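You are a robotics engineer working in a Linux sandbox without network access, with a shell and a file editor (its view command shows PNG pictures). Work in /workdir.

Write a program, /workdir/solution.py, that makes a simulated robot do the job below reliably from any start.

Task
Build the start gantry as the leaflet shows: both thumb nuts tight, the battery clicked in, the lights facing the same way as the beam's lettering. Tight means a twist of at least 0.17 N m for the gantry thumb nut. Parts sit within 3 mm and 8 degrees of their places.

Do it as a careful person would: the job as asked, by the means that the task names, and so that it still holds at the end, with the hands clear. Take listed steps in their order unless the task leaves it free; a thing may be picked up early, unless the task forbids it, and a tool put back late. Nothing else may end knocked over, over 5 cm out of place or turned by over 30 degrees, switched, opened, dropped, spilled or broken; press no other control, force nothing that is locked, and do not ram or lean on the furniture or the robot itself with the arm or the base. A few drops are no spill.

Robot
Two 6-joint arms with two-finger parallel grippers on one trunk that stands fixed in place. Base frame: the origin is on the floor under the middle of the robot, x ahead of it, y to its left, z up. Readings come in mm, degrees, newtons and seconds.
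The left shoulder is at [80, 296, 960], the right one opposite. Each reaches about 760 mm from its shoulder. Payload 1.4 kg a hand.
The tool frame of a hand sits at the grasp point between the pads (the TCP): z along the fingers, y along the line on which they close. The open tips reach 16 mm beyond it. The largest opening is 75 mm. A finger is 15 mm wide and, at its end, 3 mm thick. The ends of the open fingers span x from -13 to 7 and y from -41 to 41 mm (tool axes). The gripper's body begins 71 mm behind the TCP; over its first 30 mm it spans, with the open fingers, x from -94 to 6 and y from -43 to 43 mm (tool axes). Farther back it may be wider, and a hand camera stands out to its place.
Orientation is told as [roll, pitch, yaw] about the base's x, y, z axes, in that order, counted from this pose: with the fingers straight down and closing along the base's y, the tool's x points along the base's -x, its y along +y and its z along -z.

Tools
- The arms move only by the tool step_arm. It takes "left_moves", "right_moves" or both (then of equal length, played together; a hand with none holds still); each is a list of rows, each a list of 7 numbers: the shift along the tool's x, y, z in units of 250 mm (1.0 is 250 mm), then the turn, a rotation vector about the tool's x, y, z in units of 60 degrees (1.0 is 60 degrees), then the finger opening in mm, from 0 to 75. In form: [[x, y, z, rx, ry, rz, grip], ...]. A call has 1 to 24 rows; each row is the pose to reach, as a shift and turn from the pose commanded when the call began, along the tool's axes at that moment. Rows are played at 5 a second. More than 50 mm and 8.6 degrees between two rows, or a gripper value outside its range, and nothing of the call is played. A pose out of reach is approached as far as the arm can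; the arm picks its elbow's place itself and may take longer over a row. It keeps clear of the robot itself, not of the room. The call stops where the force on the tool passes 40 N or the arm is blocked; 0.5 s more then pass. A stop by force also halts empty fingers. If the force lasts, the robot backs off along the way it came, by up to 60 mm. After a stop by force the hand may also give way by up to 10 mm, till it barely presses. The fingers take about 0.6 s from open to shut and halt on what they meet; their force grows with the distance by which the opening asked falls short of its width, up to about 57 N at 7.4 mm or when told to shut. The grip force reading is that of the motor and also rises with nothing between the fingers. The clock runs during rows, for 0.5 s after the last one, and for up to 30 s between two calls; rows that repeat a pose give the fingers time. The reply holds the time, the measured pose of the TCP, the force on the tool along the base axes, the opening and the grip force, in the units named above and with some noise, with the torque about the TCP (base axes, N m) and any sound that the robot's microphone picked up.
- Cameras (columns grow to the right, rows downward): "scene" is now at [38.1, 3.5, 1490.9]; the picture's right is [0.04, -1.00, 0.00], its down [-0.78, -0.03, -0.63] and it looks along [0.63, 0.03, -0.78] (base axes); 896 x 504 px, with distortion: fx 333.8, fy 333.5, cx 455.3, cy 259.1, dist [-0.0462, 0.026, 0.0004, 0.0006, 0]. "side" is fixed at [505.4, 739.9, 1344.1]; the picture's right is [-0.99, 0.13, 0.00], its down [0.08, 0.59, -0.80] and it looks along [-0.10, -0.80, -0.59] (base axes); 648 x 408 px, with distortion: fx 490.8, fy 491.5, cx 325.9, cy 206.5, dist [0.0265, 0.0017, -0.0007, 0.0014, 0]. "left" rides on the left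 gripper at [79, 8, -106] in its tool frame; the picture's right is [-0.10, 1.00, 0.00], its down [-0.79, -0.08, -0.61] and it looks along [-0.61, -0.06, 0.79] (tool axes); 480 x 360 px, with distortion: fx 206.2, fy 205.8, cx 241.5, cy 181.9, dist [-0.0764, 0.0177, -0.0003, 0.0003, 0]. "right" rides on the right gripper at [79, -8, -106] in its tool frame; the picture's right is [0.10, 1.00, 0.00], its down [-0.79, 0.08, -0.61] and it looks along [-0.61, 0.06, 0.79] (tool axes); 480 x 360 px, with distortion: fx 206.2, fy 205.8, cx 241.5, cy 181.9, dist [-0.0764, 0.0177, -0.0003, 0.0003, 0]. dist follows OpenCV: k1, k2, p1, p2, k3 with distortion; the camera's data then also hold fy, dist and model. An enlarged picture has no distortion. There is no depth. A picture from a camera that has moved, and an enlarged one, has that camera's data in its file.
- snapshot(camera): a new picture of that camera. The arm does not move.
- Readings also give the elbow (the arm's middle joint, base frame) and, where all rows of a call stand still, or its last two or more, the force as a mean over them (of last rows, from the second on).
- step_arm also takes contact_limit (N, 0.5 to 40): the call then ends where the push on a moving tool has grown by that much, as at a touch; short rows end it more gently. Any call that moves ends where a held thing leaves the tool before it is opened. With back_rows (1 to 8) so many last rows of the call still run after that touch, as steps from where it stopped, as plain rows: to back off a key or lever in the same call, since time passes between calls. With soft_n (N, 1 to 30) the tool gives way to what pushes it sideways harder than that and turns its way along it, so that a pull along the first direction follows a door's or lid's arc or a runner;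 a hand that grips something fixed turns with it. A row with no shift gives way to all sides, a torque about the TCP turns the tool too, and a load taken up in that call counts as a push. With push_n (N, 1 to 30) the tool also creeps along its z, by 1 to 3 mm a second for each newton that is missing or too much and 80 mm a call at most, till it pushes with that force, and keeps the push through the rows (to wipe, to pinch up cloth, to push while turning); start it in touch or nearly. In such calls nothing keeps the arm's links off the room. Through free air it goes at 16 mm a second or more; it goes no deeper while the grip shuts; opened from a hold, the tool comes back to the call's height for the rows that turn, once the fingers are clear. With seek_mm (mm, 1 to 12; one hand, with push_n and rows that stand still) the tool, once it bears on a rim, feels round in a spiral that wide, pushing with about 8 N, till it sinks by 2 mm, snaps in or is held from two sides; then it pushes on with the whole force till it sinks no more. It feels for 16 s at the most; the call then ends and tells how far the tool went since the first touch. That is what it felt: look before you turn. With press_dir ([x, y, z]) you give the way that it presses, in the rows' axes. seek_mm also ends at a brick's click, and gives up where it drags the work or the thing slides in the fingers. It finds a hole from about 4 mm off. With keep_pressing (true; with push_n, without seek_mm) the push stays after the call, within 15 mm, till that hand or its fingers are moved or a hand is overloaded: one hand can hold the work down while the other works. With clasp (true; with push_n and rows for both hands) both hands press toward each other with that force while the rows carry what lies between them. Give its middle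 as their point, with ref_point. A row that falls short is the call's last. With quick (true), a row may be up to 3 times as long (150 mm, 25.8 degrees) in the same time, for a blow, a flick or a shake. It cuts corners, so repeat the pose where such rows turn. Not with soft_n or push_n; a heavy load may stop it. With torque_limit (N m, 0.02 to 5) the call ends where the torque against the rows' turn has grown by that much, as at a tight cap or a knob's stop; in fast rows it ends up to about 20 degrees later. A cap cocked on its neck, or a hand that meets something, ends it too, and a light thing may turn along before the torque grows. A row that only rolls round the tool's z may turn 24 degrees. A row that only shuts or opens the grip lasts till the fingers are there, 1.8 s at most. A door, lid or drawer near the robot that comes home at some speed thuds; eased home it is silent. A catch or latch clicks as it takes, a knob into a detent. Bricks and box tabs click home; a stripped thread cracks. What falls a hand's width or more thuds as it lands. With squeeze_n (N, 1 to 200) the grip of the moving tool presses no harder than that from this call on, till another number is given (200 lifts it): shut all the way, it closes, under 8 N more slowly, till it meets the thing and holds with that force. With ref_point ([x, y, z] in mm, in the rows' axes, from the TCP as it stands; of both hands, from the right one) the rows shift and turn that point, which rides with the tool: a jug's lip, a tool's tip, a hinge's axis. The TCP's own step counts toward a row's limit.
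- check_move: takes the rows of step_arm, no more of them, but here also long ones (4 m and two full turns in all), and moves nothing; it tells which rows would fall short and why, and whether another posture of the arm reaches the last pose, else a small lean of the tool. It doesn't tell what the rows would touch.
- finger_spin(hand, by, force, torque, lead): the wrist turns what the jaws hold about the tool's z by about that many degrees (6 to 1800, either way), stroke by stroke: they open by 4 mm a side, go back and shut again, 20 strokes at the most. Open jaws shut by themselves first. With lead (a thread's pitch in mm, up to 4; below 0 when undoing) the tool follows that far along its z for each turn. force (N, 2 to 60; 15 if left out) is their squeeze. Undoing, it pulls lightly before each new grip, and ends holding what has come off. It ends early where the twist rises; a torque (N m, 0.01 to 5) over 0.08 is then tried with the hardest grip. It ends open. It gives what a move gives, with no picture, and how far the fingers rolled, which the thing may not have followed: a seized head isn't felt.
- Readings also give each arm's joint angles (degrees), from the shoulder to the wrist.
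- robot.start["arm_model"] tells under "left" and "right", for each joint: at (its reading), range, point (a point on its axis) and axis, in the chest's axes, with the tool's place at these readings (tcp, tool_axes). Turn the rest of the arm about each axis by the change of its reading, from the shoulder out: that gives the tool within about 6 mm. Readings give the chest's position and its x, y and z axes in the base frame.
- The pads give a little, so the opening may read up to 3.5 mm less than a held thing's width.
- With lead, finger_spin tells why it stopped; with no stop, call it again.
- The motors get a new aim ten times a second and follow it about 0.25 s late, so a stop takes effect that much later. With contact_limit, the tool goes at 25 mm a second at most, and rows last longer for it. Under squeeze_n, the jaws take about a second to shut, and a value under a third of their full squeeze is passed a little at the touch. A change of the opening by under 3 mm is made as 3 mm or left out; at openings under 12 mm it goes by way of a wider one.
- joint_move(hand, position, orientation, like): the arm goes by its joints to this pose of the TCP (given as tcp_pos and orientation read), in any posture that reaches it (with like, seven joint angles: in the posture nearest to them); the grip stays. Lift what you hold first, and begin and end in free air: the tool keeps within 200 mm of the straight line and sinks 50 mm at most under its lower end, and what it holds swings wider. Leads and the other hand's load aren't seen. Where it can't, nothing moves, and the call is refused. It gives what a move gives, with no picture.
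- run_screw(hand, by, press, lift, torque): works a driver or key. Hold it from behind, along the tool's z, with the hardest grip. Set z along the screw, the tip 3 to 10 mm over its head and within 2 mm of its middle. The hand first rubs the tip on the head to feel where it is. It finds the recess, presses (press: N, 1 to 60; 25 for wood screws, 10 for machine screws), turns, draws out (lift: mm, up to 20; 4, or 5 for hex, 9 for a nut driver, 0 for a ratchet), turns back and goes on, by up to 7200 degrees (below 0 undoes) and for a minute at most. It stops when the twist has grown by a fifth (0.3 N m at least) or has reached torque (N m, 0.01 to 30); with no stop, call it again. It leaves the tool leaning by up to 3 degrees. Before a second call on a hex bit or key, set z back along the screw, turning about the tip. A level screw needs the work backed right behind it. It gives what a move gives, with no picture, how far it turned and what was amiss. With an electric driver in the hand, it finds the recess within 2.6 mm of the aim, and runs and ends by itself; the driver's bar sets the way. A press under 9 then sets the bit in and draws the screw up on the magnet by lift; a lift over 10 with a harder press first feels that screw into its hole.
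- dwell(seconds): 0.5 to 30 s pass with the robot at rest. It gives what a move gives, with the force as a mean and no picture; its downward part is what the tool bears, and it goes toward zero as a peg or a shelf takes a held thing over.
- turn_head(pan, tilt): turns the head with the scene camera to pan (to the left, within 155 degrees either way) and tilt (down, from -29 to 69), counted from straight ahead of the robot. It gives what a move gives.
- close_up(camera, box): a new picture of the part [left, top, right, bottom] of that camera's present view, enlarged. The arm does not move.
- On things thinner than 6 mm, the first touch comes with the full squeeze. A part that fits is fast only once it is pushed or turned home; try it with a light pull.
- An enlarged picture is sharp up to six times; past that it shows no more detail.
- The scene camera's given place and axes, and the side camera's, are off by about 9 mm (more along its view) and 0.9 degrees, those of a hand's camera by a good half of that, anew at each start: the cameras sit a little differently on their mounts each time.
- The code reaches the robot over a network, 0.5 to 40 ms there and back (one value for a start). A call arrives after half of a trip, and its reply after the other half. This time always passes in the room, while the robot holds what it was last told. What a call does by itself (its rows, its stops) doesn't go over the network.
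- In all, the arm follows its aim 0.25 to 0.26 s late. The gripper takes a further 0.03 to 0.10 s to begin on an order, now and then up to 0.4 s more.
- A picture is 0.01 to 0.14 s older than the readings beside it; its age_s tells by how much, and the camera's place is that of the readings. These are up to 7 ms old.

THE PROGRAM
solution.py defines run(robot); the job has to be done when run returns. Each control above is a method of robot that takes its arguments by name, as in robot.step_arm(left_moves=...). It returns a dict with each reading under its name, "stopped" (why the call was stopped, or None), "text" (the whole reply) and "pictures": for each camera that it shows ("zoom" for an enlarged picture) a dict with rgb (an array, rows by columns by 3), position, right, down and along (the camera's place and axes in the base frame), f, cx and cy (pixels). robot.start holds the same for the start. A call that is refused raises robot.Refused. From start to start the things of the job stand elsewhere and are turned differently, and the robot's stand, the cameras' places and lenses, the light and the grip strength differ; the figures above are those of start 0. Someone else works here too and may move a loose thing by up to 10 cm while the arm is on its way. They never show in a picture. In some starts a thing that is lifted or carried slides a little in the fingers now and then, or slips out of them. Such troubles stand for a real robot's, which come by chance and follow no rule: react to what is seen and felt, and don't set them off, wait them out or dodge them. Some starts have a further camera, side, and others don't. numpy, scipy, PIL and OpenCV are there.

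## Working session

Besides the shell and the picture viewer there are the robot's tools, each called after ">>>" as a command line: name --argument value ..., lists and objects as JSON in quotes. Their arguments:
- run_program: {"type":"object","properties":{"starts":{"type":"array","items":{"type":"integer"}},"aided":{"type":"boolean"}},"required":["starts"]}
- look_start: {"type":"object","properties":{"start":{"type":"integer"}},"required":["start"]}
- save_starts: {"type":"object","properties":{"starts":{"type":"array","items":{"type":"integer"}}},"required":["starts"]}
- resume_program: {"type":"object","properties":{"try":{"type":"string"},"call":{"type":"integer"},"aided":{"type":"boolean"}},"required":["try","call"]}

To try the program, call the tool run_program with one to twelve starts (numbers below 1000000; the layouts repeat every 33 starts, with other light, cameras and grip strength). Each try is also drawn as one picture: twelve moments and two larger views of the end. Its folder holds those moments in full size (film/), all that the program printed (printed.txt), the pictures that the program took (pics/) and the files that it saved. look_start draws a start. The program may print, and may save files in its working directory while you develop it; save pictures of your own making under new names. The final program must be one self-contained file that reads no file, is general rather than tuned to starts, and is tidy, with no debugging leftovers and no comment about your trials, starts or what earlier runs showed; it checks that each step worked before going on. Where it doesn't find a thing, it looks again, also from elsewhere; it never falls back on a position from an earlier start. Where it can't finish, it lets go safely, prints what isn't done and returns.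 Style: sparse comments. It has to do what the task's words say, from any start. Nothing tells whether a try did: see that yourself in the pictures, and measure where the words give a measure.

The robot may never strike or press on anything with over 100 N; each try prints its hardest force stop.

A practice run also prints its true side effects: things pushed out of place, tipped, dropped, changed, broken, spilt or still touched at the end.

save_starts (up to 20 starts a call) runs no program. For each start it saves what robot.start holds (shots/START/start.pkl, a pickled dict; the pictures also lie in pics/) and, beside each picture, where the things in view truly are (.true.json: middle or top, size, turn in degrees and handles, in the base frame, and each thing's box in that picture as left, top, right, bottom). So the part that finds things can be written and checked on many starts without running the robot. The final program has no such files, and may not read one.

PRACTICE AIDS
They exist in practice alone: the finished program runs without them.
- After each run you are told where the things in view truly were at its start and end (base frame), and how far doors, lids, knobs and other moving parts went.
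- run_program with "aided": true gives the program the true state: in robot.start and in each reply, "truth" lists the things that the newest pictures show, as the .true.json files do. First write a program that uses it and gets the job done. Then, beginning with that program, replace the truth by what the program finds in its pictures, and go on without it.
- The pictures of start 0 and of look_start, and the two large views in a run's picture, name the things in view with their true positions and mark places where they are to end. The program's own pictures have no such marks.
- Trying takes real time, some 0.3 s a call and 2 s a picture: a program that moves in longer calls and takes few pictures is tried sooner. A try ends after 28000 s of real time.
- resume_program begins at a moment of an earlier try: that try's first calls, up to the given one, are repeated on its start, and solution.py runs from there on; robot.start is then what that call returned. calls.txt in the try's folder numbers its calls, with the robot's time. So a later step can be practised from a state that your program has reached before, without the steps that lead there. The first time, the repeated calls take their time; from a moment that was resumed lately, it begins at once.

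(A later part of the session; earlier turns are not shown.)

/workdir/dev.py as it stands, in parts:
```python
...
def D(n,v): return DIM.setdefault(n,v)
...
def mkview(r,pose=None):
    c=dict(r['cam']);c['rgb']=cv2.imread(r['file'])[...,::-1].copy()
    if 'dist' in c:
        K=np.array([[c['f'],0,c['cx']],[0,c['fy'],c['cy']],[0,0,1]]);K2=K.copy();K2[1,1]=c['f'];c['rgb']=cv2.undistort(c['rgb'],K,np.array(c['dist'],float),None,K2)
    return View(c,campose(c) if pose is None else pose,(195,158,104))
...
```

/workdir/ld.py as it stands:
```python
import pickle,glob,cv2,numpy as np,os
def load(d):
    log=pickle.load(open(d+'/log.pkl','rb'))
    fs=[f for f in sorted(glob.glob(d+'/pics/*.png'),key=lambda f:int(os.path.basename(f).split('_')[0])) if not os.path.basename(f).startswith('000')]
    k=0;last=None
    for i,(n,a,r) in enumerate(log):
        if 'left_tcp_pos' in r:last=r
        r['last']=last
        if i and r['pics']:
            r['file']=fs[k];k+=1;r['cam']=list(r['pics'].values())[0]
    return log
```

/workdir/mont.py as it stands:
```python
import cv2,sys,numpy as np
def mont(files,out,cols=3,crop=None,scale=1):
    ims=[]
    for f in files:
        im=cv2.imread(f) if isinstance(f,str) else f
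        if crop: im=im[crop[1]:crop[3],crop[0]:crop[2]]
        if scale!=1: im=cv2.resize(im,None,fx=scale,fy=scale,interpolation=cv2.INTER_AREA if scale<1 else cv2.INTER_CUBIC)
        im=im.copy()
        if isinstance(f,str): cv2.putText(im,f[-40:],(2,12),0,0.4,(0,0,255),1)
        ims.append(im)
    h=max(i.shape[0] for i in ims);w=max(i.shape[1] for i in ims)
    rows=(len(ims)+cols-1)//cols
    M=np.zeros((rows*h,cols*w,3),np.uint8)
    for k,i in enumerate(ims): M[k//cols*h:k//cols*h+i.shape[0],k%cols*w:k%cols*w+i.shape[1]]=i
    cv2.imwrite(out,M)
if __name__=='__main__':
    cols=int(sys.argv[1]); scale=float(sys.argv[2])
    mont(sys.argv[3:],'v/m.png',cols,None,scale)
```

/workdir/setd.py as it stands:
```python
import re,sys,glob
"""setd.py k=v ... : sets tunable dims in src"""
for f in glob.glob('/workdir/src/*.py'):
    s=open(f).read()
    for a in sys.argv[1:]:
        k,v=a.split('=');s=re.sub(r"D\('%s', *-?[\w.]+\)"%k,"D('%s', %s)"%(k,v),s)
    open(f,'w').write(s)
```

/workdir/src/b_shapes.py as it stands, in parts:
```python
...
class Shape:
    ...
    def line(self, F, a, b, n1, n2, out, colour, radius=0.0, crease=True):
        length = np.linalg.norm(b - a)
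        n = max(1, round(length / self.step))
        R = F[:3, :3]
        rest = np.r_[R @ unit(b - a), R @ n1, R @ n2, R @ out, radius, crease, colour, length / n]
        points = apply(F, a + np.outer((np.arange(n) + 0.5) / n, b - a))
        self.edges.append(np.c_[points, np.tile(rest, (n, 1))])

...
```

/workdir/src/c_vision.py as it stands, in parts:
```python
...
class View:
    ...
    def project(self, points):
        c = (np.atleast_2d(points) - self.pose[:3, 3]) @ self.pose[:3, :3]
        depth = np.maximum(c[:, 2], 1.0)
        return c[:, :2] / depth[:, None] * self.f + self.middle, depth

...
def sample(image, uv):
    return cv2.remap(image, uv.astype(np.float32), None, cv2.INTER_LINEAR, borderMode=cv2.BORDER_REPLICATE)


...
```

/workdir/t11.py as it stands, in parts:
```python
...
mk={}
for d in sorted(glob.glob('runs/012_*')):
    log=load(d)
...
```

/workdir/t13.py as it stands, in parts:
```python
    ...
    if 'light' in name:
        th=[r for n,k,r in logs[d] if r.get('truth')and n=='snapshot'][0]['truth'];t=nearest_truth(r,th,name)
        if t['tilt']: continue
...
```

View /workdir/v/m.png

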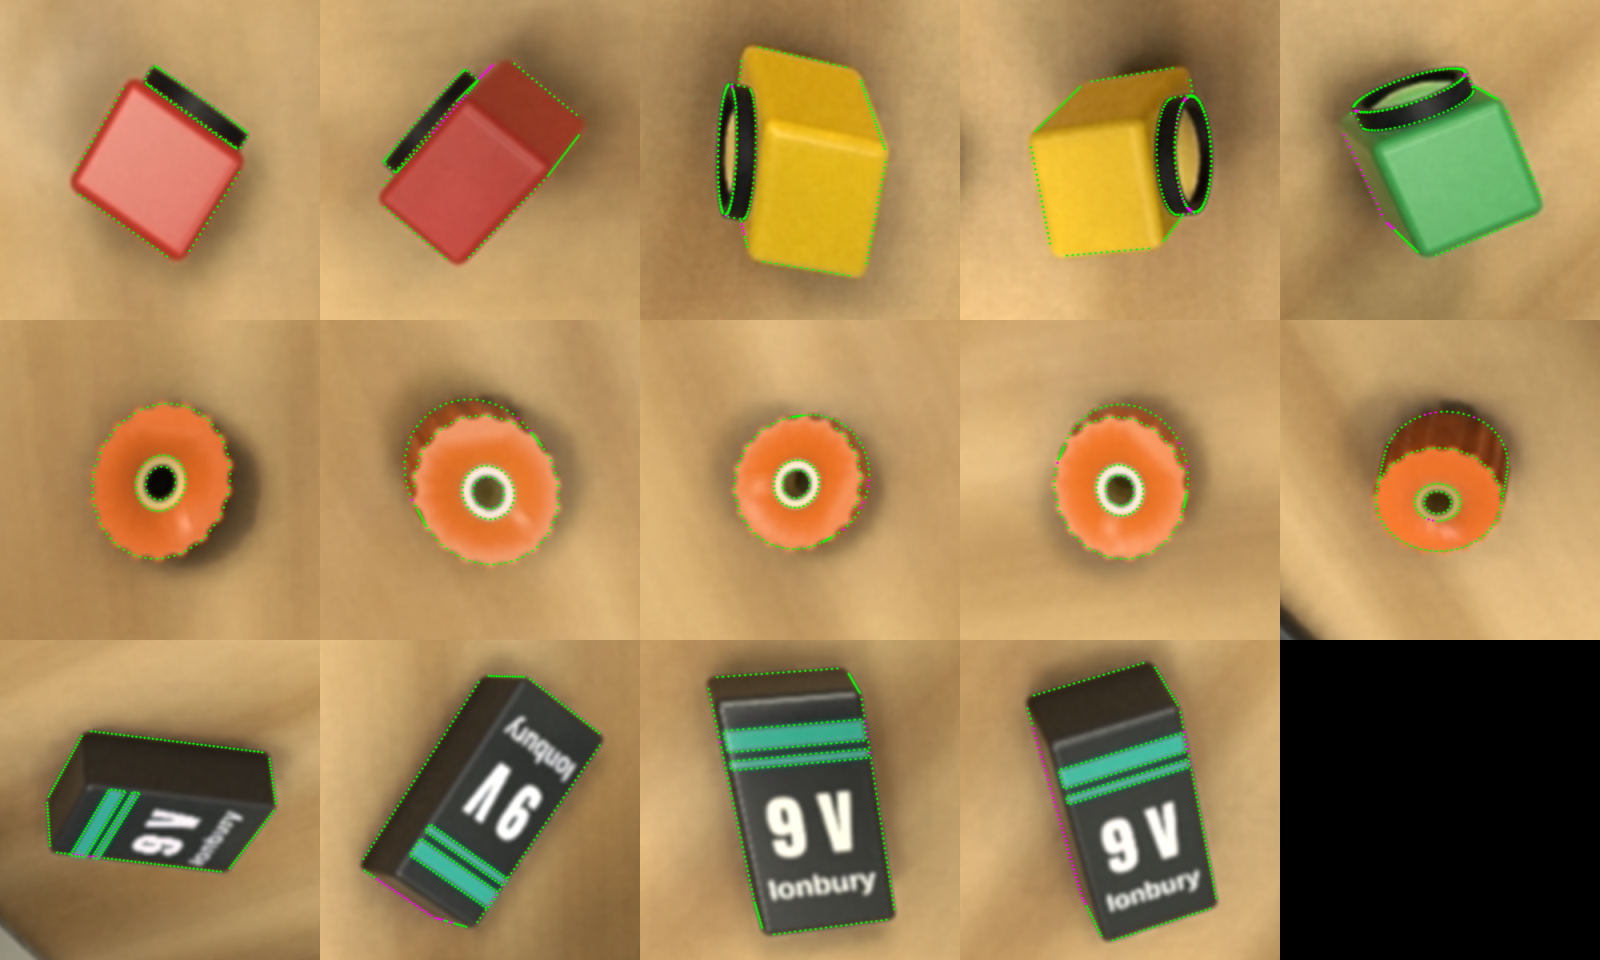

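```bash
cd /workdir && python3 setd.py lr=2.0 ringr=10.0 ringi=8.7 ringz=26.6 nutr=12.6 nut0=0.5 nut1=12.0 insr=4.6 nutbore=2.8 insz=12.3 batr=1.3 labw=12.4 s0=36.7 s1=40.6 s2=33.3 s3=35.05 cx0=1.2 cx1=37.3 bore=3.4 holer=3.4 sqhole=5.35 sockl=16.6 sockw=12.15 studz=0.1
python3 - <<'E'
import sys;sys.path.insert(0,'/workdir')
from dev import *
ims=[]
for d in sorted(glob.glob('runs/012_*'))[:12]:
    log=load(d);r=[r for n,k,r in log if n=='snapshot'][0];v=mkview(r)
    xs,ys=np.meshgrid(np.arange(1000,100,-2.5),np.arange(700,-700,-2.5),indexing='ij')
    uv=v.project(np.c_[xs.ravel(),ys.ravel(),np.full(xs.size,740)])[0].reshape(xs.shape+(2,))
    im=np.clip(sample(v.image,uv)[...,::-1],0,255).astype(np.uint8).copy()
    for y in(-500,-250,0,250,500): cv2.line(im,(int((700-y)/2.5),350),(int((700-y)/2.5),360),(0,0,255),2)
    cv2.putText(im,d[-7:],(2,14),0,.5,(0,0,255),1);ims.append(im)
mont(ims,'v/m.png',3)
E
```

```text
(no output)
```

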